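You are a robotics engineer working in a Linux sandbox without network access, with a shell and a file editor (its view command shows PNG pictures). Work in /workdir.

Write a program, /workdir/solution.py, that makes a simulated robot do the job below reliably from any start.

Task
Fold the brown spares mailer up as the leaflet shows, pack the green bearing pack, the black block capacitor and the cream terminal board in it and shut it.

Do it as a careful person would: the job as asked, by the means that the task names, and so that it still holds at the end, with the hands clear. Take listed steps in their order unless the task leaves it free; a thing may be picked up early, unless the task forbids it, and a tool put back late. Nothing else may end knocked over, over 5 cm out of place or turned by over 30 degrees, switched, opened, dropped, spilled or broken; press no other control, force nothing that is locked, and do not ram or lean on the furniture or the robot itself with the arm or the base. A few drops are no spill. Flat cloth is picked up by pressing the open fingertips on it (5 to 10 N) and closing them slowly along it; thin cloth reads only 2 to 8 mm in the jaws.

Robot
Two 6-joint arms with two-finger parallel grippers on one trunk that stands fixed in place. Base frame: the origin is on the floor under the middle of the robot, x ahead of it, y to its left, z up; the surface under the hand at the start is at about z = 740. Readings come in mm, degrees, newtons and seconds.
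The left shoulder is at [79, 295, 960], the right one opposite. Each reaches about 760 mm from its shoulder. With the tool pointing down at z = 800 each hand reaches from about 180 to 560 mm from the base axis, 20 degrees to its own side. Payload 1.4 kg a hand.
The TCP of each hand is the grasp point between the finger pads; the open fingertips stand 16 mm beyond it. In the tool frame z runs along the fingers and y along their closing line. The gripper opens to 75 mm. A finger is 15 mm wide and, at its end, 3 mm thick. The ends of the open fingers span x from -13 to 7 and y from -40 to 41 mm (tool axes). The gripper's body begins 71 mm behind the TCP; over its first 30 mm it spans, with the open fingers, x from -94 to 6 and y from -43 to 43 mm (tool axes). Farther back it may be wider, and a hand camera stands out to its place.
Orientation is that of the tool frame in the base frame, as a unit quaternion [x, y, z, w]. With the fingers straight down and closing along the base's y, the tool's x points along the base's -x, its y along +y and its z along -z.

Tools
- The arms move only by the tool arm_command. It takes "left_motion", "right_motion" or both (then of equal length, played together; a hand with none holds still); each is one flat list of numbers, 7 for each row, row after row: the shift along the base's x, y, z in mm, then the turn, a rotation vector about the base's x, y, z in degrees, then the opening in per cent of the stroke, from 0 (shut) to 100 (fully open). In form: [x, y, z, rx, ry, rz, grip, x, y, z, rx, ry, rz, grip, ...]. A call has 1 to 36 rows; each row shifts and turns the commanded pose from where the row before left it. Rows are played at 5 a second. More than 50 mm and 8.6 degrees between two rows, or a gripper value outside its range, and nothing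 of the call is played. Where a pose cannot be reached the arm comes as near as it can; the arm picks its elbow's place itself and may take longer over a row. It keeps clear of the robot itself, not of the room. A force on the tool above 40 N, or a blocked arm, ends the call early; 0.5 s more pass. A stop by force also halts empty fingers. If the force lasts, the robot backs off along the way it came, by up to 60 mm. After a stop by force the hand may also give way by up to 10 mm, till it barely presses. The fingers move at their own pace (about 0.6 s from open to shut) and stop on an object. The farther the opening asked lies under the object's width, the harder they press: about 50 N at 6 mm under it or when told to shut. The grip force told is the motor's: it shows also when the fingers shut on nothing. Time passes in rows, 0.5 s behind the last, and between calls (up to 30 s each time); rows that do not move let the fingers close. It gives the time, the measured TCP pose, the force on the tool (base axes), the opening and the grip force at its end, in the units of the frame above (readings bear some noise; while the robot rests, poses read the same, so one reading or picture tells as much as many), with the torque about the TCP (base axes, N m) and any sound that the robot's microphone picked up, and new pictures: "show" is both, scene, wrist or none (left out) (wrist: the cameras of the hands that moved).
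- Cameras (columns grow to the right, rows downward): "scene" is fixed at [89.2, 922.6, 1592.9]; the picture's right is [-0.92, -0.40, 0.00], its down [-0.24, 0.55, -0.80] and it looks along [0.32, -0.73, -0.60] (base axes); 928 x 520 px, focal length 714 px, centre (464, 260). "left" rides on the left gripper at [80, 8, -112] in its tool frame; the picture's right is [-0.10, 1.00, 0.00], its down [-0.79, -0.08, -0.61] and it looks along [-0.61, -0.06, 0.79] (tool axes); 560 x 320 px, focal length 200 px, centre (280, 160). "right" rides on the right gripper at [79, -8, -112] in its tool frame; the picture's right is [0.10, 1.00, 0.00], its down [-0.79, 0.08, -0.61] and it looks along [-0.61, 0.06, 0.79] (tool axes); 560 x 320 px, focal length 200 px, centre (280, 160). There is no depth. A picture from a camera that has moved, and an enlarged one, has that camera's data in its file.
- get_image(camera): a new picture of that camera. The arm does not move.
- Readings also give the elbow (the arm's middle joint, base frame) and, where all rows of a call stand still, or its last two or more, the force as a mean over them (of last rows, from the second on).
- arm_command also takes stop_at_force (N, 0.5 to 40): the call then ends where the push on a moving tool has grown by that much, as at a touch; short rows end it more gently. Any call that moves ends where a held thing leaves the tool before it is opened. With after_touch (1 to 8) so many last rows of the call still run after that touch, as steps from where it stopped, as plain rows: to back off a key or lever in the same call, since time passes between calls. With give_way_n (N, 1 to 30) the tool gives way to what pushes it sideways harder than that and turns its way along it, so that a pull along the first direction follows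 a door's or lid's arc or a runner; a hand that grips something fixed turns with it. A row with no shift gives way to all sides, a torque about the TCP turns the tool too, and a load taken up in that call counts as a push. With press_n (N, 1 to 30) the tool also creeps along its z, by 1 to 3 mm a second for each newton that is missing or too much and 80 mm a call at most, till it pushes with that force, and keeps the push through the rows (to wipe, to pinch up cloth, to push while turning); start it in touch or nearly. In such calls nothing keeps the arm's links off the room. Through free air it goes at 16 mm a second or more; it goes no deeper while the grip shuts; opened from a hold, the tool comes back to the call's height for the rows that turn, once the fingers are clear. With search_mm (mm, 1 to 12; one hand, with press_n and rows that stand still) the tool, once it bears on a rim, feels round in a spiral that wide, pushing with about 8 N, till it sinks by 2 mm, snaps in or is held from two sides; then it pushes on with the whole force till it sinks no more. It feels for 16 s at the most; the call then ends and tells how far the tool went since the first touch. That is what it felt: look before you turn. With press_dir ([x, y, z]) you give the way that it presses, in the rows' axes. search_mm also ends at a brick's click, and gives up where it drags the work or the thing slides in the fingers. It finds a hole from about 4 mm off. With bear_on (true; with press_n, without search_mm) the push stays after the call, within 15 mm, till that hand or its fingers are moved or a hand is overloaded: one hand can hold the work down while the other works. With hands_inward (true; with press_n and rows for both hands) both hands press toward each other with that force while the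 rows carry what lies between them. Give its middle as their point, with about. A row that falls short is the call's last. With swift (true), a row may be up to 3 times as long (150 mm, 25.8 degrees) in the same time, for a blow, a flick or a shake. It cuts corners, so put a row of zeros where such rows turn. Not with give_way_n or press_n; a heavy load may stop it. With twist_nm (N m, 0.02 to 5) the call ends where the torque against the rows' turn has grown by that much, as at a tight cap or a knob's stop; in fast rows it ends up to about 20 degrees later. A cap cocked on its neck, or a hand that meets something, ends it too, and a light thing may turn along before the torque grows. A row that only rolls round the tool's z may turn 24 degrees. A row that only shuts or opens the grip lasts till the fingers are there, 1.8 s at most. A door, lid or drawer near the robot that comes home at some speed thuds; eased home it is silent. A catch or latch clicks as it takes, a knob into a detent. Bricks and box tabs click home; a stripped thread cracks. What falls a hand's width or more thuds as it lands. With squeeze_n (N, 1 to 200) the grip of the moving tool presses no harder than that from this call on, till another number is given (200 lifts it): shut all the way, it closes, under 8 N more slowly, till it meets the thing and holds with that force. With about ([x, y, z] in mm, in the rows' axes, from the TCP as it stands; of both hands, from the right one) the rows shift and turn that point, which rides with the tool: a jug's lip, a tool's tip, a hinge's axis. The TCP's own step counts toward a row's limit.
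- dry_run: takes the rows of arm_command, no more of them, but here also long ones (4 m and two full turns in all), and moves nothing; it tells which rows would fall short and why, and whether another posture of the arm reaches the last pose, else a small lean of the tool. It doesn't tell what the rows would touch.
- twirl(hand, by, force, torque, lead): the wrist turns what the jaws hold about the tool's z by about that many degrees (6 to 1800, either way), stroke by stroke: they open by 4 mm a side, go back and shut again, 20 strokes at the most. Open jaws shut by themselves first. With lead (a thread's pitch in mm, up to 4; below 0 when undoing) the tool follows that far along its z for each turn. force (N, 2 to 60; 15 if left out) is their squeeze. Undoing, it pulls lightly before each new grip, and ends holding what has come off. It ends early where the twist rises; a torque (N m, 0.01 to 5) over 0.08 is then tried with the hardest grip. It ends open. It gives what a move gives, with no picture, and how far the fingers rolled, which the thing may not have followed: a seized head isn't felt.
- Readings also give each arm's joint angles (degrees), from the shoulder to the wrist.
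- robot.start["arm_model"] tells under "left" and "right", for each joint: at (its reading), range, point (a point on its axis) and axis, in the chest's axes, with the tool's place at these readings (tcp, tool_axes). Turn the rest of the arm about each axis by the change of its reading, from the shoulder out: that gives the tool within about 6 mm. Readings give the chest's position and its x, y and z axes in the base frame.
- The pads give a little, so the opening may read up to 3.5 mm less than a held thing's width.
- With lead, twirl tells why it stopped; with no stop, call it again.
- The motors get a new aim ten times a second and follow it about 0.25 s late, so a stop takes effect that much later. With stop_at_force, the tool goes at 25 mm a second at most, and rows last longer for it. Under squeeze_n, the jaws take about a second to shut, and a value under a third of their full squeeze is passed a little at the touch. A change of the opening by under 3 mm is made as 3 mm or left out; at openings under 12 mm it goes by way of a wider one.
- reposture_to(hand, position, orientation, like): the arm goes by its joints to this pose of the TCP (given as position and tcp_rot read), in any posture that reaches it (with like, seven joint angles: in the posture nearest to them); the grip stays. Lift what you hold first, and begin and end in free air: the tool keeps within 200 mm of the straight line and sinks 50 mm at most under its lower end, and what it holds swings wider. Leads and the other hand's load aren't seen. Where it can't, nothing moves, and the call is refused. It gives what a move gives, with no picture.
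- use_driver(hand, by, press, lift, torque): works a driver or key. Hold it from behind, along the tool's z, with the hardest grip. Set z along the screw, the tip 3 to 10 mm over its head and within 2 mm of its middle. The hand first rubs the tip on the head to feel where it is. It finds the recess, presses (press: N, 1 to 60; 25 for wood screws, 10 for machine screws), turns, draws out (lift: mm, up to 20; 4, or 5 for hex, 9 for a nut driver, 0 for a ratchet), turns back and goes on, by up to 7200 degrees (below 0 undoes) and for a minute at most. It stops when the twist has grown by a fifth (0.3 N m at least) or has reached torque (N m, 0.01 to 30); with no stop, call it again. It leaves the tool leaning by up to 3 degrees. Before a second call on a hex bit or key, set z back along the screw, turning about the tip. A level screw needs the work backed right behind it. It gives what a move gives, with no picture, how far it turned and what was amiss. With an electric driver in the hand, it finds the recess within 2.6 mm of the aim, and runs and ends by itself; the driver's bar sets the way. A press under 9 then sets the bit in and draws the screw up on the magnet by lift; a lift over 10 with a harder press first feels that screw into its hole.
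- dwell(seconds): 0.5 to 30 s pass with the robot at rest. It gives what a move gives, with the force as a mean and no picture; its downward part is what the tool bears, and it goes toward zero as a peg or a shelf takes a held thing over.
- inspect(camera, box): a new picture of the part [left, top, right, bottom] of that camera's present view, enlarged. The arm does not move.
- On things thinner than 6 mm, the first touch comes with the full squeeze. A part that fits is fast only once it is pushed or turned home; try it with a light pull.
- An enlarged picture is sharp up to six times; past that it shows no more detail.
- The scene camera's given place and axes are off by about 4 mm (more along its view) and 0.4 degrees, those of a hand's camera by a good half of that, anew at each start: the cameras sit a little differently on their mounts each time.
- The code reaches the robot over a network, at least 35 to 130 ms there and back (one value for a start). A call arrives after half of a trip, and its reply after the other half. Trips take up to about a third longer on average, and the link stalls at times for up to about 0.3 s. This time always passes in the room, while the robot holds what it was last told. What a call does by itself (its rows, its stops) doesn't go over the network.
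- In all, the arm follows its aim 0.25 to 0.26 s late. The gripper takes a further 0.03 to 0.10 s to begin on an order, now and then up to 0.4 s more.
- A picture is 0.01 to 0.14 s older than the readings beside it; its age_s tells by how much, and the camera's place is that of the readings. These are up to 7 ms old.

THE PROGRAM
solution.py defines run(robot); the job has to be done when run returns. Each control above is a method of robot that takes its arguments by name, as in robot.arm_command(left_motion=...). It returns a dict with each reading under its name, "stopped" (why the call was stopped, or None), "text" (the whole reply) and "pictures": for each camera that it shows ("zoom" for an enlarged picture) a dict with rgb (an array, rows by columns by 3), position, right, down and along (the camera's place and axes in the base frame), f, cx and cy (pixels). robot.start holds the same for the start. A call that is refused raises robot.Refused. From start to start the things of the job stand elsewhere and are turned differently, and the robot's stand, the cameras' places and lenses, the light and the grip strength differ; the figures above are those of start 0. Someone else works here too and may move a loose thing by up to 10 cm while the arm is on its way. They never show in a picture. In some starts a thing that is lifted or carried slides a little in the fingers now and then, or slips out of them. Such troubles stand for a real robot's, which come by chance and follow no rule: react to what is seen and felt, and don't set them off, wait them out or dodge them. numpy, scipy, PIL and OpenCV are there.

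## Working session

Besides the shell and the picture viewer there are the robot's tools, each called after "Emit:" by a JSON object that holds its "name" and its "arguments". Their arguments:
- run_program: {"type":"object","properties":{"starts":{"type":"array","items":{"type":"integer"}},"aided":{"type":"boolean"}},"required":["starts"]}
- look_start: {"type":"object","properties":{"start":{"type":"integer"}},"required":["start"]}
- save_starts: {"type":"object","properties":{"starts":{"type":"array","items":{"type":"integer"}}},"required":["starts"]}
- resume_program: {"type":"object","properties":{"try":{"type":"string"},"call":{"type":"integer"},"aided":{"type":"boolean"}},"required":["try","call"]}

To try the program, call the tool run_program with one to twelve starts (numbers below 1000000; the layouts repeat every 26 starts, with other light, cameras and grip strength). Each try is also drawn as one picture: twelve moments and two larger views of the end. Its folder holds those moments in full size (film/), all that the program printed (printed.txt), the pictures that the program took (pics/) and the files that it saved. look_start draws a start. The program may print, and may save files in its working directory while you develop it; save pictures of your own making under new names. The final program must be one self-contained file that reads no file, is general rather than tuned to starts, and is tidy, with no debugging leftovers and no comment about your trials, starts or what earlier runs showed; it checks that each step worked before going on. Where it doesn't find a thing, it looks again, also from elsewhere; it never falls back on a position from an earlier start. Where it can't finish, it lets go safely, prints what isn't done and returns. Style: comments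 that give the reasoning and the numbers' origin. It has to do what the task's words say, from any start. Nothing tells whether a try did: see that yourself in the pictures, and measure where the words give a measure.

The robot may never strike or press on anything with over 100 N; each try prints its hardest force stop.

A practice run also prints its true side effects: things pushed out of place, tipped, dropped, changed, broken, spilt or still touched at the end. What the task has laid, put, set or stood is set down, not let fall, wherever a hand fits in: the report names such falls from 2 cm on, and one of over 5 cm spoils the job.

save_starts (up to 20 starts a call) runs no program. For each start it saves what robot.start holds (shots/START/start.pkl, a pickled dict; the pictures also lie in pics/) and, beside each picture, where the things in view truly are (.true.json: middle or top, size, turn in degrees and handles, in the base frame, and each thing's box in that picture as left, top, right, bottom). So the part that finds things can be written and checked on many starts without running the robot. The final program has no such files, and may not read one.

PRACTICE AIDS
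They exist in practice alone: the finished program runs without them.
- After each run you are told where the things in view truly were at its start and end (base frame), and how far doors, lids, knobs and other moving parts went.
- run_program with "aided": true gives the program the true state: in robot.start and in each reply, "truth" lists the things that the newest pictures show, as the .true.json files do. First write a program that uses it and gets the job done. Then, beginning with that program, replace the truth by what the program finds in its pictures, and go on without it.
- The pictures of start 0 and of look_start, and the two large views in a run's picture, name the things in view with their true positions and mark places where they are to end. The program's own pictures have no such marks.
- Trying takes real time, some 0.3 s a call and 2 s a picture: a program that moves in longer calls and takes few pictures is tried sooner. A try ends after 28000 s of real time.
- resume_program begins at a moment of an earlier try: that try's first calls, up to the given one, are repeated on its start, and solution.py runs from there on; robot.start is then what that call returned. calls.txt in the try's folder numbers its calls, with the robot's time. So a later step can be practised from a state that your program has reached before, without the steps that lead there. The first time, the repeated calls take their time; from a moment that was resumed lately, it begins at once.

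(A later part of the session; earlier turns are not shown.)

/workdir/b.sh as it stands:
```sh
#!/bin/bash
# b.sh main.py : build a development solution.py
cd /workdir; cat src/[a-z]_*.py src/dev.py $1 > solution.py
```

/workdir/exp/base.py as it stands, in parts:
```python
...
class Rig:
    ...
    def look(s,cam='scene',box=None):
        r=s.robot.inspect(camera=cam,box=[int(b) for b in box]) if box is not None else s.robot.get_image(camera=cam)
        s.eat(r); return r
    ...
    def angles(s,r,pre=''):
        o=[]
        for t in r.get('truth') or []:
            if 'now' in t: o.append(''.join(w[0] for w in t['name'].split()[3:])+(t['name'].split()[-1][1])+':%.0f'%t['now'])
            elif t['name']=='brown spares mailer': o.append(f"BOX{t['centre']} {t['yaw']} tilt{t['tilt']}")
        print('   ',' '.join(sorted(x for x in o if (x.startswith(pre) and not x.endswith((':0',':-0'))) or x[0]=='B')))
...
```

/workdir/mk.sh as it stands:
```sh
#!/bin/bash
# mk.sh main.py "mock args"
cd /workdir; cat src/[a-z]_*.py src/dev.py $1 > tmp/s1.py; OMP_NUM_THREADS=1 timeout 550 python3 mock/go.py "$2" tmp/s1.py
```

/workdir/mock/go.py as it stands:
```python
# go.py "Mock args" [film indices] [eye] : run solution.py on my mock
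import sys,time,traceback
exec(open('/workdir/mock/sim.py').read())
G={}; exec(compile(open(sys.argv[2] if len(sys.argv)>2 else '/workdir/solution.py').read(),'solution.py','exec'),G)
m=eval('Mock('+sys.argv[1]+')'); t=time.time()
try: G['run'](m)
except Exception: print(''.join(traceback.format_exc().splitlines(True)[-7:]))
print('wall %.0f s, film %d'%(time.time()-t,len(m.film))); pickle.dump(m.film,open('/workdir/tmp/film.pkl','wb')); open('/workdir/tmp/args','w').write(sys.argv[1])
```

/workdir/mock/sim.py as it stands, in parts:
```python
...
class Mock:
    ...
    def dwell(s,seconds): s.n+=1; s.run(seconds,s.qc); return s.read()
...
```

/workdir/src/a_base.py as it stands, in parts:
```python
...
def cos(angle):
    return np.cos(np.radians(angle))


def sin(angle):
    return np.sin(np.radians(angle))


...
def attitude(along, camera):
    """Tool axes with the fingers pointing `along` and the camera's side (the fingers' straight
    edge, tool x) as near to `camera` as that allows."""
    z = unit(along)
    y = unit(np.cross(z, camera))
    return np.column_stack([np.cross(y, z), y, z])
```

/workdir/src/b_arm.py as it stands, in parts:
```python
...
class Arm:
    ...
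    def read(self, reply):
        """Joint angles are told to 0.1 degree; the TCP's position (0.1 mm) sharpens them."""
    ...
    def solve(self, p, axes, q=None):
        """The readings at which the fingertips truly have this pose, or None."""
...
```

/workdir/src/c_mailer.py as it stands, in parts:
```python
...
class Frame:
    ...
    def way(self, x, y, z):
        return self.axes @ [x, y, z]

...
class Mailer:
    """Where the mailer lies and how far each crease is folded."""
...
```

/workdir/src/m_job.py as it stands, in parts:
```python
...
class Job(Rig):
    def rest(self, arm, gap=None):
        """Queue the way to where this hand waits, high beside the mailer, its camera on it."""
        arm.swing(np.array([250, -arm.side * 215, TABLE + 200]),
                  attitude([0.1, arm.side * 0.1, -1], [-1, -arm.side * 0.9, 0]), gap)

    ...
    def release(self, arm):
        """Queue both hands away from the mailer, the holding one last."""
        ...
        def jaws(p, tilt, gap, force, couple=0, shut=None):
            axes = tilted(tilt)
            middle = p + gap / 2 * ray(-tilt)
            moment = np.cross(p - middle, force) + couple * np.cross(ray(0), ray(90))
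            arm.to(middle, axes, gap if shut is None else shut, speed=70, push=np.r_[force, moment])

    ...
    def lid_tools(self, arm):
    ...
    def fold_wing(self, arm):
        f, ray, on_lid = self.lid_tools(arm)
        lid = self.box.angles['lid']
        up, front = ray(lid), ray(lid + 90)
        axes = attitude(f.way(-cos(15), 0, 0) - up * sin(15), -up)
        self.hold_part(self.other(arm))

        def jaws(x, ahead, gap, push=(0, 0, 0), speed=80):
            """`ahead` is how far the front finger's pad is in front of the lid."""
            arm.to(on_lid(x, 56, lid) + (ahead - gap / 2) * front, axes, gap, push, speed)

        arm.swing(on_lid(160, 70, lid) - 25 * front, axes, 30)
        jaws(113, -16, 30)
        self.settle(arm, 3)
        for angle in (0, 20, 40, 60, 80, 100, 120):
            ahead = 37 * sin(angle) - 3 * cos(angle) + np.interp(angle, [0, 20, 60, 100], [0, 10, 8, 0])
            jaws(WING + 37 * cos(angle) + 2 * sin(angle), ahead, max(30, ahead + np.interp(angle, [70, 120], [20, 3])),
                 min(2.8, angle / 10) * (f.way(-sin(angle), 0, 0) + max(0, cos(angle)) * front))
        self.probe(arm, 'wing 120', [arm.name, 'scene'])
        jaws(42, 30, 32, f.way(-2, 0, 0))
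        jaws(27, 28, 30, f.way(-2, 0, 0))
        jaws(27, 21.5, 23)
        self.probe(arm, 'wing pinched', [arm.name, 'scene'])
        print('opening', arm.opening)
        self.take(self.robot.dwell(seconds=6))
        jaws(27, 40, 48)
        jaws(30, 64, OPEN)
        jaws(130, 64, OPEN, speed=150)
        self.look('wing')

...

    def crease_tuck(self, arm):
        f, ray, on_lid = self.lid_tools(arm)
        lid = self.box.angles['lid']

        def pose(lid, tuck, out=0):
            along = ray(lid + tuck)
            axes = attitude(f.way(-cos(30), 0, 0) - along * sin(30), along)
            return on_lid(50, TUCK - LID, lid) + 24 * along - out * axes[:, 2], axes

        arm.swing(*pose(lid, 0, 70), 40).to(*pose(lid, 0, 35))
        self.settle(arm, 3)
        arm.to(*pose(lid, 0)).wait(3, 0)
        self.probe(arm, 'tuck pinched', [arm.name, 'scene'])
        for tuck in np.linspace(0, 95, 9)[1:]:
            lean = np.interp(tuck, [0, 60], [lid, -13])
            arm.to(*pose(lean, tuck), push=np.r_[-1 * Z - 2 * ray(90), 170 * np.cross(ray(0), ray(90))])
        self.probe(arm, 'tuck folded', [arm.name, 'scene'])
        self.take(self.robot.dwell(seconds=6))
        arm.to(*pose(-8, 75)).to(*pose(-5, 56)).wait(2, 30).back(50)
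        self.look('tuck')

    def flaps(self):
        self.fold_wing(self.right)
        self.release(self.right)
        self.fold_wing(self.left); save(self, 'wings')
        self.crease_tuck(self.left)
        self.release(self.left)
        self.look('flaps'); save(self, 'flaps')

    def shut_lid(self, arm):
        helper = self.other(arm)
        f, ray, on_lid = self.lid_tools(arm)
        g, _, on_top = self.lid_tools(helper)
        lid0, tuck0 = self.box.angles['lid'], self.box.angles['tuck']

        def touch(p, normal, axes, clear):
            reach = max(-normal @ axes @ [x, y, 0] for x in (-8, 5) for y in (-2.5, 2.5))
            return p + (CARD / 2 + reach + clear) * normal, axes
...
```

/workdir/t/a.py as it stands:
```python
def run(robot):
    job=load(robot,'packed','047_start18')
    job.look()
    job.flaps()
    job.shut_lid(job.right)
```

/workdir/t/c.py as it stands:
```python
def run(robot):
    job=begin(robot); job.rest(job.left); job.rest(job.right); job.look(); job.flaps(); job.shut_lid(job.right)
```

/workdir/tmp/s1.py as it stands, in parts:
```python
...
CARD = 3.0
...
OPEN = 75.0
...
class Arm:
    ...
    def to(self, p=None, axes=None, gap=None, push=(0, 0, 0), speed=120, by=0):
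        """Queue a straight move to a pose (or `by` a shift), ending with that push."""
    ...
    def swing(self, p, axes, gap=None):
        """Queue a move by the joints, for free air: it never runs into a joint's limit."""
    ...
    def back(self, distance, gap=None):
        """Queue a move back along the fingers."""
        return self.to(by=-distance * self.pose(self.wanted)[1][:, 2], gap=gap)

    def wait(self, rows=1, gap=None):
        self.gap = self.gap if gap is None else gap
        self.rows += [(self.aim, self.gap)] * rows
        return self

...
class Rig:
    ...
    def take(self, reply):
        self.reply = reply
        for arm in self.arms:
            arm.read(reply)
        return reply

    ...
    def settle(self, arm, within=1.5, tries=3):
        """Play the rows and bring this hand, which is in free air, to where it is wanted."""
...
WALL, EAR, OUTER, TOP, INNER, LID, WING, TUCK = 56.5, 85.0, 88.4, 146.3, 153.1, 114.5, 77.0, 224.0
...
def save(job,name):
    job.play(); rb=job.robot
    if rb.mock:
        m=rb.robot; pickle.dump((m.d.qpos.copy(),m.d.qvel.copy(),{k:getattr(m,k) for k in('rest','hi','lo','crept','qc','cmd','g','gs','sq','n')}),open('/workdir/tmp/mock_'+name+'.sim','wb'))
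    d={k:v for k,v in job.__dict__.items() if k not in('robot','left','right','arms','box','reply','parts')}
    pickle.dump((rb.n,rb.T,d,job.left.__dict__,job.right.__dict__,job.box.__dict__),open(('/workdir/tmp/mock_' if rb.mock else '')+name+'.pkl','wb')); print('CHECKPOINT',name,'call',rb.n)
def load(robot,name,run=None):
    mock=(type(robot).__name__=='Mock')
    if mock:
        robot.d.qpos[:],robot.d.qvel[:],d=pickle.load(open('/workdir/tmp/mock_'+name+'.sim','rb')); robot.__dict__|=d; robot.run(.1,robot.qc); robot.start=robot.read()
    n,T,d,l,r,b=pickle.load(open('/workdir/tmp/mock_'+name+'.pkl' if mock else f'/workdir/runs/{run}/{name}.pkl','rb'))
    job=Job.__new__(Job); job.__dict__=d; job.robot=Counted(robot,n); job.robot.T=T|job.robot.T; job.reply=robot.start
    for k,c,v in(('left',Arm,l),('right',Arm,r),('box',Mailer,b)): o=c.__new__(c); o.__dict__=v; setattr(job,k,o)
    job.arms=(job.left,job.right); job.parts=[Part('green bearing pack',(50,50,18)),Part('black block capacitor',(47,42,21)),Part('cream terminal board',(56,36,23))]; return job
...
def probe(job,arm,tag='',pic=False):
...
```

```bash
cd /workdir && cat tmp/ik.py | head -40; cat > tmp/ik2.py <<'E'
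import pickle,sys
exec(open('/workdir/src/a_base.py').read()+open('/workdir/src/b_arm.py').read()+open('/workdir/src/c_mailer.py').read()+open('/workdir/src/m_job.py').read())
np.set_printoptions(precision=0, suppress=True, linewidth=200)
st=pickle.load(open('/workdir/shots/18/start.pkl','rb'))
class R: start=st
job=Job(R)
CAL18={'left':([0.15,1.34,-0.84,-4.78,1.45,-2.22],[-22.5,-1.44,5.5]),'right':([-0.84,-0.01,0.63,1.57,0.31,0.26],[5.5,4.16,0.71])}
for a in job.arms: a.offset,a.shift=map(np.array,CAL18[a.name])
E
cat > tmp/q.py <<'E'
exec(open('/workdir/tmp/ik2.py').read())
d=pickle.load(open('/workdir/runs/047_start18/packed.pkl','rb')); print(d[5]['angles'])
print(job.right.low,job.right.high)
for c,yaw in (((382,6),-85),((408,0),-90),((408,0),-95)):
  job.box=Mailer(c,yaw)
  for lid in (-14,-5):
   for arm in job.arms:
    f,ray,on_lid=job.lid_tools(arm); up,front=ray(lid),ray(lid+90)
    for dip in (15,25,35):
        axes=attitude(f.way(-cos(dip),0,0)-up*sin(dip),-up)
        print(c,yaw,lid,arm.name,dip,[arm.solve(p,axes) for p in (on_lid(160,70,lid)-25*front,on_lid(113,56,lid)-31*front,on_lid(27,56,lid)+10*front)])
E
OMP_NUM_THREADS=1 timeout 100 python3 tmp/q.py
```

```text
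import pickle,glob
exec(''.join(open(f).read() for f in sorted(glob.glob('src/[a-c]_*.py'))))
np.set_printoptions(precision=0,suppress=True,linewidth=200)
st=pickle.load(open('shots/18/start.pkl','rb')); a=Arm(st,'right'); print(a.low,a.high)
f=Frame((410,0),-90,1)
def tk(lam,phi,x,r,al,sg):
    u=f.way(0,-sin(lam),cos(lam)); t=f.way(0,-sin(lam+phi),cos(lam+phi))
    return f.at(x,58,59.5)+109.5*u+r*t, attitude(-f.way(1,0,0)*cos(al)-t*sin(al),sg*t)
for sg in(1,-1):
  for al in(0,15,30,45,60):
    q=None; out=[]
    for lam,phi in((-10,0),(0,25),(5,50),(5,80),(5,105),(28,90),(50,70),(50,100)):
        p,ax=tk(lam,phi,55,28,al,sg); q2=a.solve(p,ax,q)
        if q2 is None:
            for s in range(20):
                q2=a.solve(p,ax,np.random.uniform(a.low,a.high))
                if q2 is not None: break
        q=q2; out.append(q)
    print('cam',sg,'alpha',al); print('   ',*out)
print('wing')
for tilt in(0,10,20,30):
    print(tilt,*[a.solve(f.at(x,y,122),f.aim((-cos(tilt),0,-sin(tilt)),-Z)) for x,y in((160,110),(113,110),(78,40),(28,48))])
{'front wall': 89.3, 'back wall': 89.1, 'lid': -13.5, 'tuck': 0.0, 'right front ear': 89.5, 'right back ear': 89.5, 'right outer wall': 89.6, 'right wall top': 82.2, 'right inner wall': 97.1, 'right lid wing': 16.6, 'left front ear': 89.5, 'left back ear': 89.5, 'left outer wall': 89.6, 'left wall top': 82.0, 'left inner wall': 97.2, 'left lid wing': 0.1}
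[-147.  -87.    3.  -87.    3. -117.] [172. 117. 174.  87. 177. 117.]
(382, 6) -85 -14 left 15 [array([ -6.,  51.,  77.,  71.,  14., -89.]), array([  1.,  47.,  88.,  42.,  13., -66.]), array([ 13.,  38., 109.,  -6.,  19., -28.])]
(382, 6) -85 -14 left 25 [array([ -3.,  48.,  75.,  70.,  23., -83.]), array([  3.,  47.,  81.,  53.,  23., -69.]), array([ 15.,  38.,  98.,  21.,  26., -42.])]
(382, 6) -85 -14 left 35 [array([ -0.,  47.,  72.,  72.,  33., -80.]), array([  5.,  48.,  74.,  61.,  32., -69.]), array([ 17.,  40.,  88.,  39.,  34., -49.])]
(382, 6) -85 -14 right 15 [None, array([  5.,  60.,  64.,  70.,  15., -92.]), array([ 17.,  42.,  97.,  13.,  16., -49.])]
(382, 6) -85 -14 right 25 [array([  2.,  61.,  53.,  86.,  26., -99.]), array([  7.,  57.,  62.,  69.,  24., -86.]), array([ 19.,  43.,  87.,  34.,  25., -59.])]
(382, 6) -85 -14 right 35 [array([  5.,  58.,  52.,  83.,  35., -92.]), array([ 10.,  57.,  58.,  71.,  34., -83.]), array([ 21.,  44.,  78.,  46.,  34., -63.])]
(382, 6) -85 -5 left 15 [array([ -6.,  43.,  90.,  58.,  14., -89.]), array([  1.,  41.,  99.,  28.,  14., -65.]), array([ 14.,  34., 117., -15.,  21., -32.])]
(382, 6) -85 -5 left 25 [array([ -3.,  39.,  90.,  56.,  23., -83.]), array([  3.,  39.,  94.,  38.,  24., -68.]), array([ 16.,  32., 109.,   9.,  29., -43.])]
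(382, 6) -85 -5 left 35 [array([ -0.,  37.,  88.,  57.,  33., -79.]), array([  6.,  38.,  90.,  46.,  34., -68.]), array([ 19.,  32., 101.,  25.,  38., -48.])]
(382, 6) -85 -5 right 15 [array([  -1.,   56.,   67.,   82.,   17., -114.]), array([  5.,  51.,  78.,  56.,  15., -93.]), array([ 17.,  37., 107.,   1.,  18., -50.])]
(382, 6) -85 -5 right 25 [array([   1.,   49.,   72.,   71.,   25., -100.]), array([  8.,  47.,  78.,  53.,  25., -86.]), array([ 20.,  36., 100.,  19.,  27., -59.])]
(382, 6) -85 -5 right 35 [array([  4.,  45.,  73.,  67.,  35., -93.]), array([ 10.,  45.,  76.,  55.,  35., -82.]), array([ 23.,  36.,  93.,  31.,  37., -62.])]
(408, 0) -90 -14 left 15 [None, array([  2.,  63.,  57.,  69.,  13., -78.]), array([ 13.,  46.,  90.,  15.,  16., -39.])]
(408, 0) -90 -14 left 25 [None, array([  4.,  63.,  50.,  75.,  23., -77.]), array([ 15.,  48.,  78.,  40.,  24., -52.])]
(408, 0) -90 -14 left 35 [None, array([  7.,  65.,  41.,  82.,  32., -76.]), array([ 17.,  51.,  66.,  55.,  33., -57.])]
(408, 0) -90 -14 right 15 [array([  -3.,   62.,   57.,   85.,   16., -103.]), array([  3.,  57.,  69.,  57.,  14., -82.]), array([ 15.,  42.,  99.,   4.,  17., -41.])]
(408, 0) -90 -14 right 25 [array([ -0.,  58.,  57.,  79.,  25., -93.]), array([  5.,  56.,  65.,  62.,  24., -80.]), array([ 17.,  43.,  87.,  28.,  26., -53.])]
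(408, 0) -90 -14 right 35 [array([  2.,  57.,  54.,  79.,  34., -88.]), array([  8.,  56.,  59.,  67.,  34., -78.]), array([ 19.,  45.,  77.,  43.,  34., -58.])]
(408, 0) -90 -5 left 15 [array([  -3.,   58.,   62.,   81.,   14., -100.]), array([  2.,  53.,  74.,  53.,  14., -78.]), array([ 14.,  41., 100.,   3.,  18., -42.])]
(408, 0) -90 -5 left 25 [array([ -1.,  53.,  65.,  74.,  24., -90.]), array([  5.,  52.,  71.,  57.,  24., -77.]), array([ 16.,  41.,  92.,  25.,  27., -52.])]
(408, 0) -90 -5 left 35 [array([  2.,  50.,  64.,  72.,  33., -85.]), array([  7.,  51.,  67.,  61.,  34., -75.]), array([ 19.,  41.,  84.,  38.,  36., -56.])]
(408, 0) -90 -5 right 15 [array([  -3.,   52.,   73.,   71.,   15., -104.]), array([  3.,  48.,  83.,  42.,  15., -81.]), array([ 15.,  37., 108.,  -8.,  19., -43.])]
(408, 0) -90 -5 right 25 [array([ -1.,  47.,  75.,  63.,  25., -94.]), array([  5.,  46.,  81.,  46.,  25., -79.]), array([ 18.,  36., 100.,  14.,  28., -53.])]
(408, 0) -90 -5 right 35 [array([  2.,  44.,  75.,  62.,  35., -88.]), array([  8.,  45.,  77.,  50.,  35., -77.]), array([ 20.,  36.,  92.,  28.,  38., -57.])]
(408, 0) -95 -14 left 15 [None, None, array([ 14.,  52.,  77.,  37.,  14., -54.])]
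(408, 0) -95 -14 left 25 [None, None, array([ 16.,  55.,  65.,  55.,  23., -62.])]
(408, 0) -95 -14 left 35 [None, None, array([ 18.,  58.,  53.,  68.,  33., -65.])]
(408, 0) -95 -14 right 15 [array([ -4.,  51.,  77.,  64.,  15., -90.]), array([  2.,  47.,  87.,  34.,  14., -66.]), array([ 14.,  38., 108., -13.,  20., -29.])]
(408, 0) -95 -14 right 25 [array([ -2.,  49.,  75.,  63.,  24., -85.]), array([  4.,  48.,  80.,  46.,  24., -70.]), array([ 16.,  38.,  97.,  14.,  27., -44.])]
(408, 0) -95 -14 right 35 [array([  1.,  48.,  71.,  66.,  34., -81.]), array([  7.,  48.,  73.,  54.,  34., -71.]), array([ 19.,  40.,  86.,  32.,  36., -50.])]
(408, 0) -95 -5 left 15 [None, array([  3.,  66.,  50.,  79.,  14., -93.]), array([ 14.,  46.,  89.,  22.,  15., -55.])]
(408, 0) -95 -5 left 25 [None, array([  5.,  61.,  52.,  75.,  23., -86.]), array([ 16.,  46.,  82.,  38.,  25., -62.])]
(408, 0) -95 -5 left 35 [None, array([  8.,  60.,  50.,  75.,  33., -82.]), array([ 19.,  46.,  75.,  49.,  35., -64.])]
(408, 0) -95 -5 right 15 [array([ -4.,  43.,  90.,  50.,  15., -90.]), array([  2.,  41.,  99.,  20.,  15., -66.]), array([ 15.,  35., 115., -22.,  23., -33.])]
(408, 0) -95 -5 right 25 [array([ -2.,  39.,  90.,  49.,  25., -84.]), array([  5.,  39.,  93.,  31.,  25., -70.]), array([ 18.,  32., 107.,   2.,  31., -45.])]
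(408, 0) -95 -5 right 35 [array([  1.,  37.,  87.,  51.,  35., -81.]), array([  8.,  39.,  89.,  39.,  35., -70.]), array([ 20.,  33.,  99.,  19.,  40., -50.])]
```

```bash
cd /workdir && cat > tmp/q.py <<'E'
exec(open('/workdir/tmp/ik2.py').read())
for c,yaw in (((382,6),-85),((408,0),-90),((415,0),-95)):
  job.box=Mailer(c,yaw)
  for lid in (-14,):
   for arm in job.arms:
    f,ray,on_lid=job.lid_tools(arm); up,front=ray(lid),ray(lid+90)
    for dip,sk in ((15,10),(15,15),(10,15)):
        axes=attitude(f.way(-cos(dip),0,0)-up*sin(dip)-front*sin(sk),-up)
        print(c,yaw,lid,arm.name,dip,sk,*[arm.solve(p,axes) for p in (on_lid(150,70,lid)-25*front,on_lid(113,56,lid)-31*front,on_lid(27,56,lid)+10*front)])
    for al,sk in ((30,0),(30,10),(40,10)):
        o=[]
        for l,t in ((-14,0),(-14,50),(-14,95)):
            along=ray(l+t); axes = attitude(f.way(-cos(al), 0, 0) - along * sin(al)-ray(90)*sin(sk), along)
            o.append(arm.solve(on_lid(50, TUCK - LID, l) + 24 * along,axes))
        print('   tuck',al,sk,*o)
E
OMP_NUM_THREADS=1 timeout 100 python3 tmp/q.py
```

```text
(382, 6) -85 -14 left 15 10 [ -4.  36. 105.  20.  17. -49.] [  1.  38. 108.   2.  19. -36.] [ 14.  33. 119. -24.  29. -14.]
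(382, 6) -85 -14 left 15 15 [ -3.  32. 113.   5.  20. -37.] [  2.  35. 115. -10.  24. -27.] [ 15.  31. 123. -29.  34. -10.]
(382, 6) -85 -14 left 10 15 [ -4.  33. 117. -10.  17. -29.] [  1.  37. 119. -25.  21. -18.] [ 15.  34. 127. -43.  33.  -4.]
   tuck 30 0 None [  9.  26. 125. -18.  39. 110.] [ 11.  39. 137. -76.  44.  96.]
   tuck 30 10 None None [ 13.  38. 142. -81.  55.  98.]
   tuck 40 10 None None [ 17.  36. 147. -83.  68.  98.]
(382, 6) -85 -14 right 15 10 [  1.  45.  86.  43.  17. -72.] [  6.  44.  93.  22.  17. -56.] [ 18.  35. 112. -16.  24. -27.]
(382, 6) -85 -14 right 15 15 [  1.  39.  97.  23.  18. -57.] [  6.  40. 103.   5.  20. -43.] [ 19.  33. 118. -24.  29. -21.]
(382, 6) -85 -14 right 10 15 [ -0.  39. 101.  13.  14. -51.] [  5.  40. 107. -10.  17. -35.] [ 18.  35. 121. -39.  27. -13.]
   tuck 30 0 [ 11.  47.  75.  59.  29. 101.] [ 12.  29. 117. -12.  34.  99.] [ 13.  40. 132. -77.  37.  92.]
   tuck 30 10 None [ 14.  25. 129. -31.  42. 114.] [ 15.  39. 138. -84.  47.  94.]
   tuck 40 10 None [ 17.  19. 131. -24.  53. 114.] [ 18.  36. 144. -86.  59.  94.]
(408, 0) -90 -14 left 15 10 [ -2.  47.  83.  40.  16. -58.] [  3.  47.  88.  21.  18. -44.] [ 14.  40. 105. -10.  25. -21.]
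(408, 0) -90 -14 left 15 15 [ -2.  42.  93.  21.  19. -44.] [  3.  43.  97.   6.  21. -34.] [ 15.  37. 110. -17.  30. -15.]
(408, 0) -90 -14 left 10 15 [ -2.  42.  99.   7.  15. -37.] [  2.  44. 102.  -9.  18. -25.] [ 14.  39. 114. -32.  28.  -8.]
   tuck 30 0 None [  9.  33. 111.  -7.  35. 105.] [ 10.  43. 125. -67.  39.  95.]
   tuck 30 10 None None [ 12.  42. 131. -73.  49.  97.]
   tuck 40 10 None None [ 15.  39. 137. -75.  61.  97.]
(408, 0) -90 -14 right 15 10 [ -1.  43.  90.  31.  17. -62.] [  4.  43.  96.  11.  19. -47.] [ 16.  36. 112. -20.  27. -22.]
(408, 0) -90 -14 right 15 15 [ -1.  38. 100.  13.  20. -48.] [  4.  39. 104.  -3.  22. -36.] [ 17.  34. 116. -27.  32. -17.]
(408, 0) -90 -14 right 10 15 [ -2.  38. 105.  -0.  15. -41.] [  3.  40. 109. -19.  19. -28.] [ 16.  36. 120. -42.  29. -10.]
   tuck 30 0 [  9.  47.  77.  54.  29. 107.] [ 11.  29. 117. -16.  36. 103.] [ 11.  40. 131. -77.  40.  92.]
   tuck 30 10 None [ 13.  26. 128. -34.  45. 117.] [ 14.  40. 137. -83.  50.  95.]
   tuck 40 10 None [ 15.  20. 129. -26.  56. 117.] [ 17.  37. 142. -85.  63.  95.]
(415, 0) -95 -14 left 15 10 [ -1.  59.  59.  63.  15. -71.] [  4.  56.  69.  42.  16. -57.] [ 14.  44.  95.   4.  21. -29.]
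(415, 0) -95 -14 left 15 15 [ -1.  51.  75.  41.  17. -55.] [  4.  50.  82.  23.  19. -43.] [ 15.  41. 101.  -6.  26. -22.]
(415, 0) -95 -14 left 10 15 [ -1.  50.  81.  29.  13. -50.] [  3.  50.  88.   9.  15. -35.] [ 14.  43. 106. -21.  23. -14.]
   tuck 30 0 [  9.  66.  41.  85.  28. 100.] [  9.  38. 101.   4.  31.  99.] [ 10.  45. 118. -61.  33.  94.]
   tuck 30 10 None [ 11.  34. 114. -17.  39. 114.] [ 11.  44. 124. -68.  43.  96.]
   tuck 40 10 None [ 13.  28. 116. -12.  49. 114.] [ 14.  41. 131. -71.  54.  96.]
(415, 0) -95 -14 right 15 10 [ -2.  37. 102.  14.  18. -50.] [  3.  39. 106.  -4.  21. -37.] [ 16.  35. 116. -29.  30. -16.]
(415, 0) -95 -14 right 15 15 [ -2.  34. 110.  -1.  22. -38.] [  3.  36. 112. -15.  25. -28.] [ 17.  33. 120. -34.  36. -12.]
(415, 0) -95 -14 right 10 15 [ -3.  35. 115. -16.  18. -30.] [  2.  38. 116. -31.  22. -20.] [ 16.  35. 124. -48.  34.  -6.]
   tuck 30 0 [  8.  42.  86.  42.  29. 115.] [ 11.  27. 122. -23.  40. 108.] [ 12.  40. 135. -80.  46.  93.]
   tuck 30 10 None None [ 15.  39. 140. -86.  56.  95.]
   tuck 40 10 None None None
```

```bash
cd /workdir && cat > tmp/q.py <<'E'
exec(open('/workdir/tmp/ik2.py').read())
for c,yaw in (((382,6),-85),((410,0),-90),((420,0),-95)):
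  job.box=Mailer(c,yaw)
  for arm in job.arms:
    f,ray,on_lid=job.lid_tools(arm)
    for al,sg in ((0,1),(20,1),(35,1),(0,-1)):
        o=[];q=None
        for l,w in ((-14,10),(-14,25),(-14,50),(-14,90),(-14,105),(30,100)):
            along=ray(w); axes = attitude(-along*cos(al)-f.way(sin(al), 0, 0), sg*f.way(1,0,0))
            q=arm.solve(on_lid(10, TUCK - LID, l) + 8 * along,axes,q); o.append(q)
        print(c,arm.name[0],al,sg,*o)
E
OMP_NUM_THREADS=1 timeout 100 python3 tmp/q.py
```

```text
(382, 6) l 0 1 None [ 43.  43.  61.  62. 107. -43.] [ 49.  32.  95.  23. 127. -46.] [ 54.  50. 117. -72. 148. -88.] None None
(382, 6) l 20 1 [ 33.  39.  64.  61.  79. -50.] [ 37.  27.  88.  37.  89. -50.] [ 44.  20. 116.  -2. 107. -57.] [ 49.  45. 132. -83. 123. -88.] None None
(382, 6) l 35 1 [ 28.  30.  82.  44.  65. -52.] [ 32.  21. 102.  22.  74. -54.] [ 38.  15. 126. -16.  89. -62.] None None None
(382, 6) l 0 -1 None None None [ 47.  44. 136. -85. 140.  92.] None None
(382, 6) r 0 1 [ 44.  59.  29.  82.  96. -53.] [ 48.  39.  68.  51. 106. -51.] [ 54.  27. 101.  10. 124. -55.] [ 58.  48. 123. -83. 142. -90.] None None
(382, 6) r 20 1 [ 38.  38.  65.  56.  78. -58.] [ 41.  26.  90.  31.  87. -59.] [ 47.  17. 119. -10. 102. -65.] None None None
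(382, 6) r 35 1 [ 32.  31.  79.  42.  63. -61.] [ 35.  21. 100.  19.  70. -62.] [ 40.  14. 127. -21.  83. -69.] None None None
(382, 6) r 0 -1 None None [ 44.  16. 119.  -0. 118. 116.] None None None
(410, 0) l 0 1 None [ 41.  50.  49.  66. 105. -49.] [ 47.  34.  91.  20. 123. -53.] [ 51.  51. 113. -70. 140. -88.] None None
(410, 0) l 20 1 [ 32.  50.  45.  70.  77. -55.] [ 35.  34.  78.  41.  86. -56.] [ 41.  24. 110.  -1. 101. -62.] [ 45.  46. 127. -79. 114. -88.] None None
(410, 0) l 35 1 [ 27.  40.  66.  53.  62. -57.] [ 30.  28.  91.  27.  70. -59.] [ 35.  21. 119. -13.  82. -66.] [ 39.  45. 133. -84.  92. -88.] None None
(410, 0) l 0 -1 None None None [ 42.  45. 131. -82. 131.  92.] None None
(410, 0) r 0 1 None [ 44.  44.  60.  55. 107. -50.] [ 50.  31.  95.  14. 125. -53.] [ 55.  50. 117. -79. 144. -90.] None None
(410, 0) r 20 1 [ 35.  43.  58.  58.  79. -56.] [ 38.  29.  84.  33.  88. -57.] [ 44.  20. 114.  -8. 104. -63.] None None None
(410, 0) r 35 1 [ 30.  34.  75.  42.  64. -59.] [ 33.  24.  97.  19.  72. -60.] [ 38.  17. 123. -20.  85. -67.] None None None
(410, 0) r 0 -1 None None None None None None
(420, 0) l 0 1 None [ 41.  51.  47.  65. 103. -54.] [ 46.  34.  92.  16. 119. -59.] [ 50.  51. 114. -70. 133. -88.] None None
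(420, 0) l 20 1 [ 32.  58.  29.  79.  75. -60.] [ 35.  36.  73.  43.  83. -61.] [ 39.  25. 108.  -2.  96. -66.] [ 43.  47. 126. -79. 107. -88.] None None
(420, 0) l 35 1 [ 27.  46.  55.  60.  60. -63.] [ 29.  32.  85.  32.  66. -64.] [ 33.  23. 115. -11.  76. -70.] [ 36.  45. 131. -82.  85. -88.] None None
(420, 0) l 0 -1 None None [ 36.  24. 109.   6. 112. 114.] [ 40.  46. 129. -81. 123.  92.] None None
(420, 0) r 0 1 None [ 43.  47.  54.  59. 108. -46.] [ 49.  34.  90.  18. 128. -49.] [ 54.  51. 113. -76. 148. -90.] None None
(420, 0) r 20 1 [ 34.  43.  56.  58.  80. -52.] [ 38.  31.  82.  33.  90. -53.] [ 44.  22. 111.  -6. 108. -60.] [ 49.  46. 128. -86. 123. -90.] None None
(420, 0) r 35 1 [ 29.  34.  76.  40.  66. -54.] [ 32.  24.  96.  18.  75. -56.] [ 38.  18. 122. -20.  90. -65.] None None None
(420, 0) r 0 -1 None None None None None None
```

```bash
cd /workdir && python3 - <<'E'
s=open('src/m_job.py').read()
a=s.index("    def crease_tuck(self, arm):"); b=s.index("    def shut_lid(self, arm):")
s=s[:a]+'''    def crease_tuck(self, arm):
        f, ray, on_lid = self.lid_tools(arm)
        lid = self.box.angles['lid']

        def pose(lid, pitch, gap, depth=8):
            axes = attitude(-ray(pitch) * cos(20) - f.way(sin(20), 0, 0), f.way(1, 0, 0))
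            return on_lid(15, TUCK - LID, lid) + depth * ray(pitch) + (gap - CARD) / 2 * ray(pitch - 90), axes

        arm.swing(*pose(lid, lid + 38, 60, 75), 60).to(*pose(lid, lid + 38, 60, 25))
        self.settle(arm, 2.5)
        arm.to(*pose(lid, lid + 38, 60), speed=60)
        self.probe(arm, 'straddled', [arm.name, 'scene'])
        for gap in (45, 33, 22, 12, 3):
            arm.to(*pose(lid, lid + 38, gap), gap)
        arm.wait(2, 0)
        self.probe(arm, 'tuck pinched', [arm.name, 'scene'])
        for part in np.linspace(0, 1, 6)[1:]:
            arm.to(*pose(lid + part * (-14 - lid), lid + 38 + part * (40 - lid), CARD), push=np.r_[-4 * Z, 170 * np.cross(ray(0), ray(90))])
        self.probe(arm, 'tuck folded', [arm.name, 'scene'])
        self.take(self.robot.dwell(seconds=6))
        arm.to(*pose(-10, 62, CARD)).to(*pose(-6, 50, CARD)).wait(2, 30).back(70)
        self.look('tuck')

    def flaps(self):
        self.fold_wing(self.right)
        self.release(self.right)
        self.fold_wing(self.left)
        self.release(self.left); save(self, 'wings')
        self.tuck()

    def tuck(self):
        self.look()
        self.crease_tuck(self.left)
        self.rest(self.left)
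        self.look('flaps'); save(self, 'flaps')

'''+s[b:]
s=s.replace("axes = attitude(f.way(-cos(15), 0, 0) - up * sin(15), -up)\n","axes = attitude(f.way(-cos(15), 0, 0) - up * sin(15) - front * sin(10), -up)\n        across = axes[:, 1] * np.sign(axes[:, 1] @ front)\n")
s=s.replace("arm.to(on_lid(x, 56, lid) + (ahead - gap / 2) * front, axes, gap, push, speed)","arm.to(on_lid(x, 56, lid) + ahead * front - gap / 2 * across, axes, gap, push, speed)")
s=s.replace("arm.swing(on_lid(160, 70, lid) - 25 * front, axes, 30)","arm.swing(on_lid(155, 70, lid) - 25 * front, axes, 30)")
s=s.replace("np.interp(angle, [70, 120], [20, 3])","np.interp(angle, [70, 120], [20, 8])")
s=s.replace("""        jaws(42, 30, 32, f.way(-2, 0, 0))
        jaws(27, 28, 30, f.way(-2, 0, 0))
        jaws(27, 21.5, 23)""","""        jaws(42, 30, 39, f.way(-2, 0, 0))
        jaws(27, 27, 37, f.way(-2, 0, 0))
        jaws(27, 20.5, 31)""").replace("jaws(27, 40, 48)","jaws(27, 40, 54)").replace("jaws(30, 64, OPEN)","jaws(30, 60, OPEN)").replace("jaws(130, 64, OPEN, speed=150)","jaws(130, 68, OPEN, speed=150)")
open('src/m_job.py','w').write(s)
E
./mk.sh t/c.py "blank=(408,0,-90),edge=330,rigid=True,angles={'lid':-10,'right lid wing':17},items=[('green bearing pack',(50,50,18),(406,-3,0)),('black block capacitor',(47,42,21),(406,44,0)),('cream terminal board',(56,36,23),(406,-47,0))]" 2>&1 | cut -c1-230
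```

```text
      green bearing pack [ 3. -2. 12.] yaw 90 tilt 0
      black block capacitor [-44.   -2.   13.5] yaw 90 tilt 0
      cream terminal board [47.  -2.  14.5] yaw 90 tilt 0
[] c1 t2 box(408,-0,-90,tilt0) BW89 FW90 LBE89 LFE90 LIW94 LOW90 LWT86 lid-10 RBE89 RFE90 RIW94 RLW17 ROW90 RWT86
[wing 120] c3 t8 box(409,4,-91,tilt0) lid-8 RLW116
      f35 hits: green bearing pack/Ltip 31, Rlid wing/Rtip 5
      r tip [ 67.6  53.5 117.9] miss [-0.6  1.3 -1. ] F [-3.4  0.5 -0.7] read [0. 0. 0.] dq [ 0.2  0.1 -0.1 -0.2  0.5 -0.2]
[wing pinched] c4 t9 box(414,7,-89,tilt0) RLW152
      f40 hits: green bearing pack/Ltip 46, lid/Rfinger 1, lid/Rtip 5, Rlid wing/Rtip 5
      r tip [ 43.6  60.3 117.1] miss [-6.6 -4.8 -1.6] F [-3.1  0.4 -1.1] read [0. 0. 0.] dq [ 0.9  0.3  0.  -0.2 -0.4 -0. ]
opening 31.3
      green bearing pack [-8.1 -8.5  7.1] yaw 32 tilt 2
      black block capacitor [-57.7  29.6  13.6] yaw 90 tilt 0
      cream terminal board [59.1 -7.3 14.6] yaw 86 tilt 0
[wing] c6 t17 box(415,8,-89,tilt0) lid-6 RLW88
      f48 hits: front wall/Lfinger 8, green bearing pack/Ltip 112, lid/Rfinger 1, lid/Rtip 5, Rlid wing/Rtip 4
[wing 120] c8 t26 box(418,4,-89,tilt0) LLW116 lid-1
      f90 hits: green bearing pack/Ltip 28, green bearing pack/Rtip 120, Llid wing/Ltip 9
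      l tip [ 69.5  49.6 119. ] miss [-1.7 -0.8 -2.4] F [-3.7  0.5 -1. ] read [0. 0. 0.] dq [ 0.3  0.2  0.   0.1  0.4 -0.3]
[wing pinched] c9 t27 box(421,3,-89,tilt0) LLW154 lid-5
      f95 hits: green bearing pack/Rtip 41, Lfinger/lid 4, Llid wing/Ltip 5
      l tip [ 39.6  56.  117.5] miss [-5.2 -2.9 -1.9] F [-2.6  0.6 -1. ] read [0. 0. 0.] dq [ 0.7  0.3 -0.  -0.3  0.  -0.1]
opening 31.2
      green bearing pack [ 3.2 -8.   6.5] yaw 59 tilt 5
      black block capacitor [-54.   27.5  13.5] yaw 93 tilt 0
      cream terminal board [ 60.1 -26.1  14.5] yaw 89 tilt 0
[wing] c11 t35 box(422,2,-88,tilt0) LLW90 lid-1
      f103 hits: front wall/Rfinger 10, green bearing pack/Rtip 47, Lfinger/Llid wing 1, Lfinger/lid 8, Llid wing/Ltip 7
CHECKPOINT wings call 12
      green bearing pack [ 5.2 -2.4 12. ] yaw 84 tilt 0
[] c12 t39 box(422,2,-88,tilt0) 
      f122 hits: green bearing pack/Rtip 27
[straddled] c14 t43 box(422,2,-88,tilt0) 
      l tip [ 15.1  77.8 192.4] miss [-0.1  0.1  0. ] F [-0.  0. -0.] read [0. 0. 0.] dq [-0.  0. -0. -0. -0. -0.]
[tuck pinched] c15 t45 box(435,2,-88,tilt0) lid5 tuck33
      f147 hits: Lfinger/tuck 50, Ltip/tuck 55
      l tip [ 15.6  41.6 181. ] miss [ 0.   0.9 -5.6] F [-0.9  2.2 -2.6] read [0. 0. 0.] dq [-0.3  0.7  0.  -0.3 -0.6 -0.3]
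[tuck folded] c16 t48 box(443,2,-88,tilt1) lid-4 tuck85
      f158 hits: Lfinger/tuck 50, Ltip/tuck 54
      l tip [ 15.3  55.4 171.4] miss [ 0.1 -0.  -4. ] F [-0.   0.3 -4.1] read [0. 0. 0.] dq [-0.   0.2 -0.2  0.7 -0.   0.7]
      green bearing pack [ -4.2 -22.9  12. ] yaw 85 tilt 0
      black block capacitor [-59.   11.1  13.6] yaw 90 tilt 0
      cream terminal board [ 50.5 -27.   14.5] yaw 90 tilt 0
[tuck] c18 t56 box(461,3,-88,tilt0) lid-1 tuck47
      f170 hits: Lfinger/tuck 50, Ltip/tuck 57
[flaps] c19 t59 box(461,3,-88,tilt0) 
CHECKPOINT flaps call 19
[half] c21 t66 box(462,3,-88,tilt3) lid58 tuck84
      f213 hits: Rtip/tuck 7
      r tip [ 17.2 -48.7 106.1] miss [-2.3  8.4  4.7] F [-1.   5.1 -4.9] read [0. 0. 0.] dq [-0.2  0.3 -0.3 -1.8  0.5  0.2]
[helper on] c22 t70 box(466,3,-86,tilt0) tuck76
      f233 hits: Ltip/lid 6, Rtip/tuck 6
      l tip [ 38.7   7.  101.3] miss [-1.2  8.7  7.6] F [-0.1 -0.6 -0.6] read [0. 0. 0.] dq [-0.2 -0.4 -0.5 -1.7 -0.1  0.1]
[entered] c23 t72 box(485,7,-78,tilt0) lid77 tuck66
      f241 hits: Ltip/lid 6, Rtip/tuck 6
      r tip [ 14.6 -70.6  62.3] miss [-9.5 -3.7  0.8] F [-0.7  3.6 -1. ] read [0. 0. 0.] dq [ 0.5 -0.1 -0.   0.  -2.   0.2]
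[left] c24 t73 box(485,7,-78,tilt0) tuck51
      f247 hits: Ltip/lid 6, Rtip/tuck 2
      l tip [ 38.7 -14.5  82.4] miss [-0.4 -2.9 -0.6] F [ 0.1 -1.2 -3. ] read [0. 0. 0.] dq [ 0.1  0.1  0.2 -0.  -0.6 -0.3]
[shut] c25 t75 box(486,7,-78,tilt0) LLW89 lid88 tuck38
      f255 hits: Ltip/lid 43
      l tip [ 39.6 -16.8  67.6] miss [-0.1 -5.5 -3.9] F [ -0.4  -0.4 -10.3] read [0. 0. 0.] dq [ 0.2  0.4  0.2  0.3 -0.6 -1. ]
      green bearing pack [ -6.9 -29.2  12. ] yaw 88 tilt 0
      black block capacitor [-54.    1.   13.6] yaw 92 tilt 0
      cream terminal board [ 48.1 -27.   14.5] yaw 90 tilt 0
[released] c27 t87 box(486,7,-78,tilt0) LLW90 lid54 tuck48
      f274 hits: Ltip/lid 11
[later] c28 t92 box(486,7,-78,tilt0) 
wall 120 s, film 276
```

```bash
cd /workdir && python3 - <<'E'
s=open('src/m_job.py').read()
s=s.replace("arm.to(*pose(-10, 62, CARD)).to(*pose(-6, 50, CARD)).wait(2, 30).back(70)","arm.to(*pose(-12, 60, CARD), push=-4 * Z).to(*pose(-9, 46, CARD), push=-3 * Z).to().wait(2, 30).back(70)")
open('src/m_job.py','w').write(s)
E
./b.sh t/a.py; grep -n "mass\|friction" mock/sim.py | head
```

```text
28:        def mesh(name,V,ex,mass=0):
29:            V=np.array(V,float)/1000; s.V[name]=V; A.append(f'<mesh name="{name}" vertex="{S(V)}"/>'); return f'<geom name="{name}" type="mesh" mesh="{name}" mass="{mass}" {ex}/>'
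33:        X=mesh('table',blk((edge,1000),(-800,800),(715,740)),f'friction="{mt}" contype="1" conaffinity="30"')
37:            for i,g in enumerate(G): x+=mesh(f'{n}#{i}',[(a,b,z) for a,b in g for z in(-1.5,1.5)],'friction=".5" contype="2" conaffinity="31"',ConvexHull(g).volume*5e-7)
41:            s.items.append((n,sz)); X+=f'<body name="{n}" pos="{S([x/1e3,y/1e3,.743+sz[2]/2e3])}" euler="0 0 {yaw}"><freejoint/>'+mesh(n,blk(*[(-v/2,v/2) for v in sz]),'friction=".6" contype="16" conaffinity="31"',.05)+'</body>'
44:            k=s.K[h]; ex=f'friction="{mu}" contype="{bit}" conaffinity="{31-bit}"'; T=lambda V:[k.p0+k.R0@v for v in np.array(V,float)]; pt=k.pt; w=k.p0+k.R0@[-44.5,0,-166]
48:                X+=f'<body name="{h}{j}" gravcomp="1"'+(f' pos="{S(np.array(cal[h][1])/1e3)}"' if j==0 else '')+f'><inertial pos="{S(pt[min(j+1,5)]/1e3)}" mass=".3" diaginertia=".001 .001 .001"/><joint name="{h}{j}" pos="{S(pt[j]/1e3)}" axis="{S(k.ax[j])}" damping="{[9,9,7,1.2,1,.8][j]}" armature=".02" frictionloss="{[.42,1.9,1.05,.15,.13,.12][j]}" solimpfriction=".999 .9999 .001" solreffriction=".004 1"/>'
52:                X+=f'<body gravcomp="1"><inertial pos="{S(k.p0/1e3)}" mass=".03" diaginertia="1e-5 1e-5 1e-5"/><joint name="{h}f{f}" type="slide" axis="{S(k.R0[:,1]*f)}" range="0 .0375" armature="1" damping="150"/>'
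```

Emit:
{"name": "resume_program", "arguments": {"try": "047_start18", "call": 230, "aided": true}}

```text
start 18: the program crashed; ended at 500 s after 44 calls; force stops 0; side effects: none; picture: runs/049_start18/film.png
truly, at the start (base frame, mm): brown spares mailer middle [469.0, -72.0, 741.0], turned -87.0 degrees; green bearing pack middle [523.0, 262.0, 749.0], turned -70.0 degrees; brown spares mailer inside top [473.0, -72.0, 743.0], turned -87.0 degrees; black block capacitor middle [696.0, 104.0, 750.0], turned 13.0 degrees; cream terminal board middle [407.0, -386.0, 751.0], turned -152.0 degrees; brown spares mailer right front ear middle [391.0, -186.0, 741.0], turned to -0.0 degrees (shut 90.0, open 0.0); brown spares mailer front wall middle [384.0, -76.0, 741.0], turned to 0.0 degrees (shut 90.0, open 0.0); brown spares mailer right outer wall middle [475.0, -189.0, 741.0], turned to -0.0 degrees (shut 90.0, open 0.0); brown spares mailer left front ear middle [380.0, 33.0, 741.0], turned to -0.0 degrees (shut 90.0, open 0.0); brown spares mailer right wall top middle [477.0, -222.0, 741.0], turned to 0.0 degrees (shut 90.0, open 0.0); brown spares mailer right inner wall middle [478.0, -254.0, 741.0], turned to 0.0 degrees (shut 90.0, open 0.0); brown spares mailer left outer wall middle [463.0, 45.0, 741.0], turned to -0.0 degrees (shut 90.0, open 0.0); brown spares mailer right back ear middle [559.0, -178.0, 741.0], turned to 0.0 degrees (shut 90.0, open 0.0); brown spares mailer back wall middle [555.0, -68.0, 741.0], turned to -0.0 degrees (shut 90.0, open 0.0); brown spares mailer left wall top middle [462.0, 78.0, 741.0], turned to 0.0 degrees (shut 90.0, open 0.0); brown spares mailer left inner wall middle [460.0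, 109.0, 741.0], turned to 0.0 degrees (shut 90.0, open 0.0)
truly, at the end (base frame, mm): brown spares mailer middle [402.0, 7.0, 741.0], turned -84.0 degrees; green bearing pack middle [391.0, 55.0, 752.0], turned -174.0 degrees; brown spares mailer inside top [406.0, 8.0, 743.0], turned -84.0 degrees; black block capacitor middle [412.0, 2.0, 753.0], turned -176.0 degrees; cream terminal board middle [402.0, -44.0, 754.0], turned 5.0 degrees; brown spares mailer tuck flap middle [454.0, 13.0, 926.0], turned to 52.2 degrees (shut 90.0, open 0.0); brown spares mailer lid middle [466.0, 14.0, 854.0], turned to -6.1 degrees (shut 90.0, open 0.0); brown spares mailer right lid wing middle [453.0, -68.0, 858.0], turned to 81.2 degrees (shut 90.0, open 0.0); brown spares mailer left lid wing middle [437.0, 89.0, 858.0], turned to 89.0 degrees (shut 90.0, open 0.0); brown spares mailer back wall middle [458.0, 13.0, 771.0], turned to 89.0 degrees (shut 90.0, open 0.0); brown spares mailer right wall top middle [410.0, -77.0, 800.0], turned to 82.4 degrees (shut 90.0, open 0.0); brown spares mailer right back ear middle [442.0, -74.0, 770.0], turned to 89.5 degrees (shut 90.0, open 0.0); brown spares mailer left wall top middle [393.0, 92.0, 800.0], turned to 82.1 degrees (shut 90.0, open 0.0); brown spares mailer right inner wall middle [410.0, -74.0, 772.0], turned to 96.8 degrees (shut 90.0, open 0.0); brown spares mailer right outer wall middle [411.0, -81.0, 771.0], turned to 89.6 degrees (shut 90.0, open 0.0); brown spares mailer left back ear middle [425.0, 95.0, 770.0], turned to 89.5 degrees (shut 90.0, open 0.0)
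truly, parts that move: brown spares mailer right front ear turns from 90 (shut) to 0 (open) degrees: -0 at the start, -0 to 89.5 on the way, 89.5 at the end; brown spares mailer front wall turns from 90 (shut) to 0 (open) degrees: 0 at the start, 0 to 89.5 on the way, 89.5 at the end; brown spares mailer right outer wall turns from 90 (shut) to 0 (open) degrees: -0 at the start, -0 to 89.6 on the way, 89.6 at the end; brown spares mailer left front ear turns from 90 (shut) to 0 (open) degrees: -0 at the start, -0 to 89.5 on the way, 89.5 at the end; brown spares mailer right wall top turns from 90 (shut) to 0 (open) degrees: 0 at the start, 0 to 82.4 on the way, 82.4 at the end; brown spares mailer right inner wall turns from 90 (shut) to 0 (open) degrees: 0 at the start, 0 to 97.1 on the way, 96.8 at the end; brown spares mailer left outer wall turns from 90 (shut) to 0 (open) degrees: -0 at the start, -0 to 89.6 on the way, 89.6 at the end; brown spares mailer right back ear turns from 90 (shut) to 0 (open) degrees: 0 at the start, 0 to 89.5 on the way, 89.5 at the end
tip [ 28.9  57.2 116.3] miss [ 0.3  3.3 -0.7] F [-0.5  0.6 -0.8] read [-2.7  6.1 -2.4] dq [ 0.   0.1 -0.3  0.2  0.7 -0.4]
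opening 31.5
      black block capacitor [ 6.4 15.5 13. ] yaw -90 tilt 0
[wing] c253 t465 box(382,6,-85,tilt0) LLW89
CHECKPOINT wings call 254
[] c255 t470 box(382,6,-85,tilt0) 
[straddled] c259 t474 box(382,6,-85,tilt0) 
      l tip [ 12.2  91.1 192.8] miss [ 2.8 -1.3 -2.8] F [ 0.2  0.1 -0.5] read [ 0.3  0.1 -3.1] dq [-0.1  0.   0.2  0.4  0.1  0.1]
  !! 260 stopped in row 5 (left hand): the held thing left the tool; the commanded pose is now the measured one
[tuck pinched] c263 t478 box(403,7,-84,tilt0) lid-2 TF36
      l tip [ 10.8  49.3 190.2] miss [  4.3  -4.5 -15.1] F [-0.8  1.7 -3.4] read [ 3.9 -4.3 -4.1] dq [-0.1  1.1  0.7  0.7 -0.6 -0.7]
[tuck folded] c266 t481 box(402,8,-85,tilt0) BW89 lid-10 TF90
      l tip [ 10.4  55.4 170.6] miss [ 4.3  0.7 -3.2] F [ 0.2  1.1 -3.9] read [ 0.4 -0.7 -6. ] dq [-0.3  0.   0.3  0.4  0.2 -0.3]
      green bearing pack [-48.9  -5.9  12. ] yaw -90 tilt 0
      black block capacitor [ 6.   9.4 13. ] yaw -92 tilt 0
      cream terminal board [50.7 -5.3 14. ] yaw 89 tilt 0
[tuck] c269 t492 box(402,7,-84,tilt0) lid-6 TF52
[flaps] c271 t494 box(402,7,-84,tilt0) RFE90
CHECKPOINT flaps call 271
solution.py:1030: RuntimeWarning: divide by zero encountered in scalar divide
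  along = (moment - normal * (35 + 110 * cos(tuck))) / (110 * sin(tuck))
Traceback (most recent call last):
  File "solution.py", line 1146, in run
    job.shut_lid(job.right)
    ~~~~~~~~~~~~^^^^^^^^^^^
  File "solution.py", line 1036, in shut_lid
    drive(lid, tuck)
    ~~~~~^^^^^^^^^^^
  File "solution.py", line 1031, in drive
    arm.to(*on_tuck(lid, tuck), push=normal * ray(lid + tuck + 90) + along * ray(lid + tuck), speed=50)
    ~~~~~~^^^^^^^^^^^^^^^^^^^^^^^^^^^^^^^^^^^^^^^^^^^^^^^^^^^^^^^^^^^^^^^^^^^^^^^^^^^^^^^^^^^^^^^^^^^^^
  File "solution.py", line 215, in to
    count = 1 + int(max(np.linalg.norm(p - p0) * 5 / speed, np.linalg.norm(twist) / 7,
                ~~~^^^^^^^^^^^^^^^^^^^^^^^^^^^^^^^^^^^^^^^^^^^^^^^^^^^^^^^^^^^^^^^^^^^
OverflowError: cannot convert float infinity to integer
```

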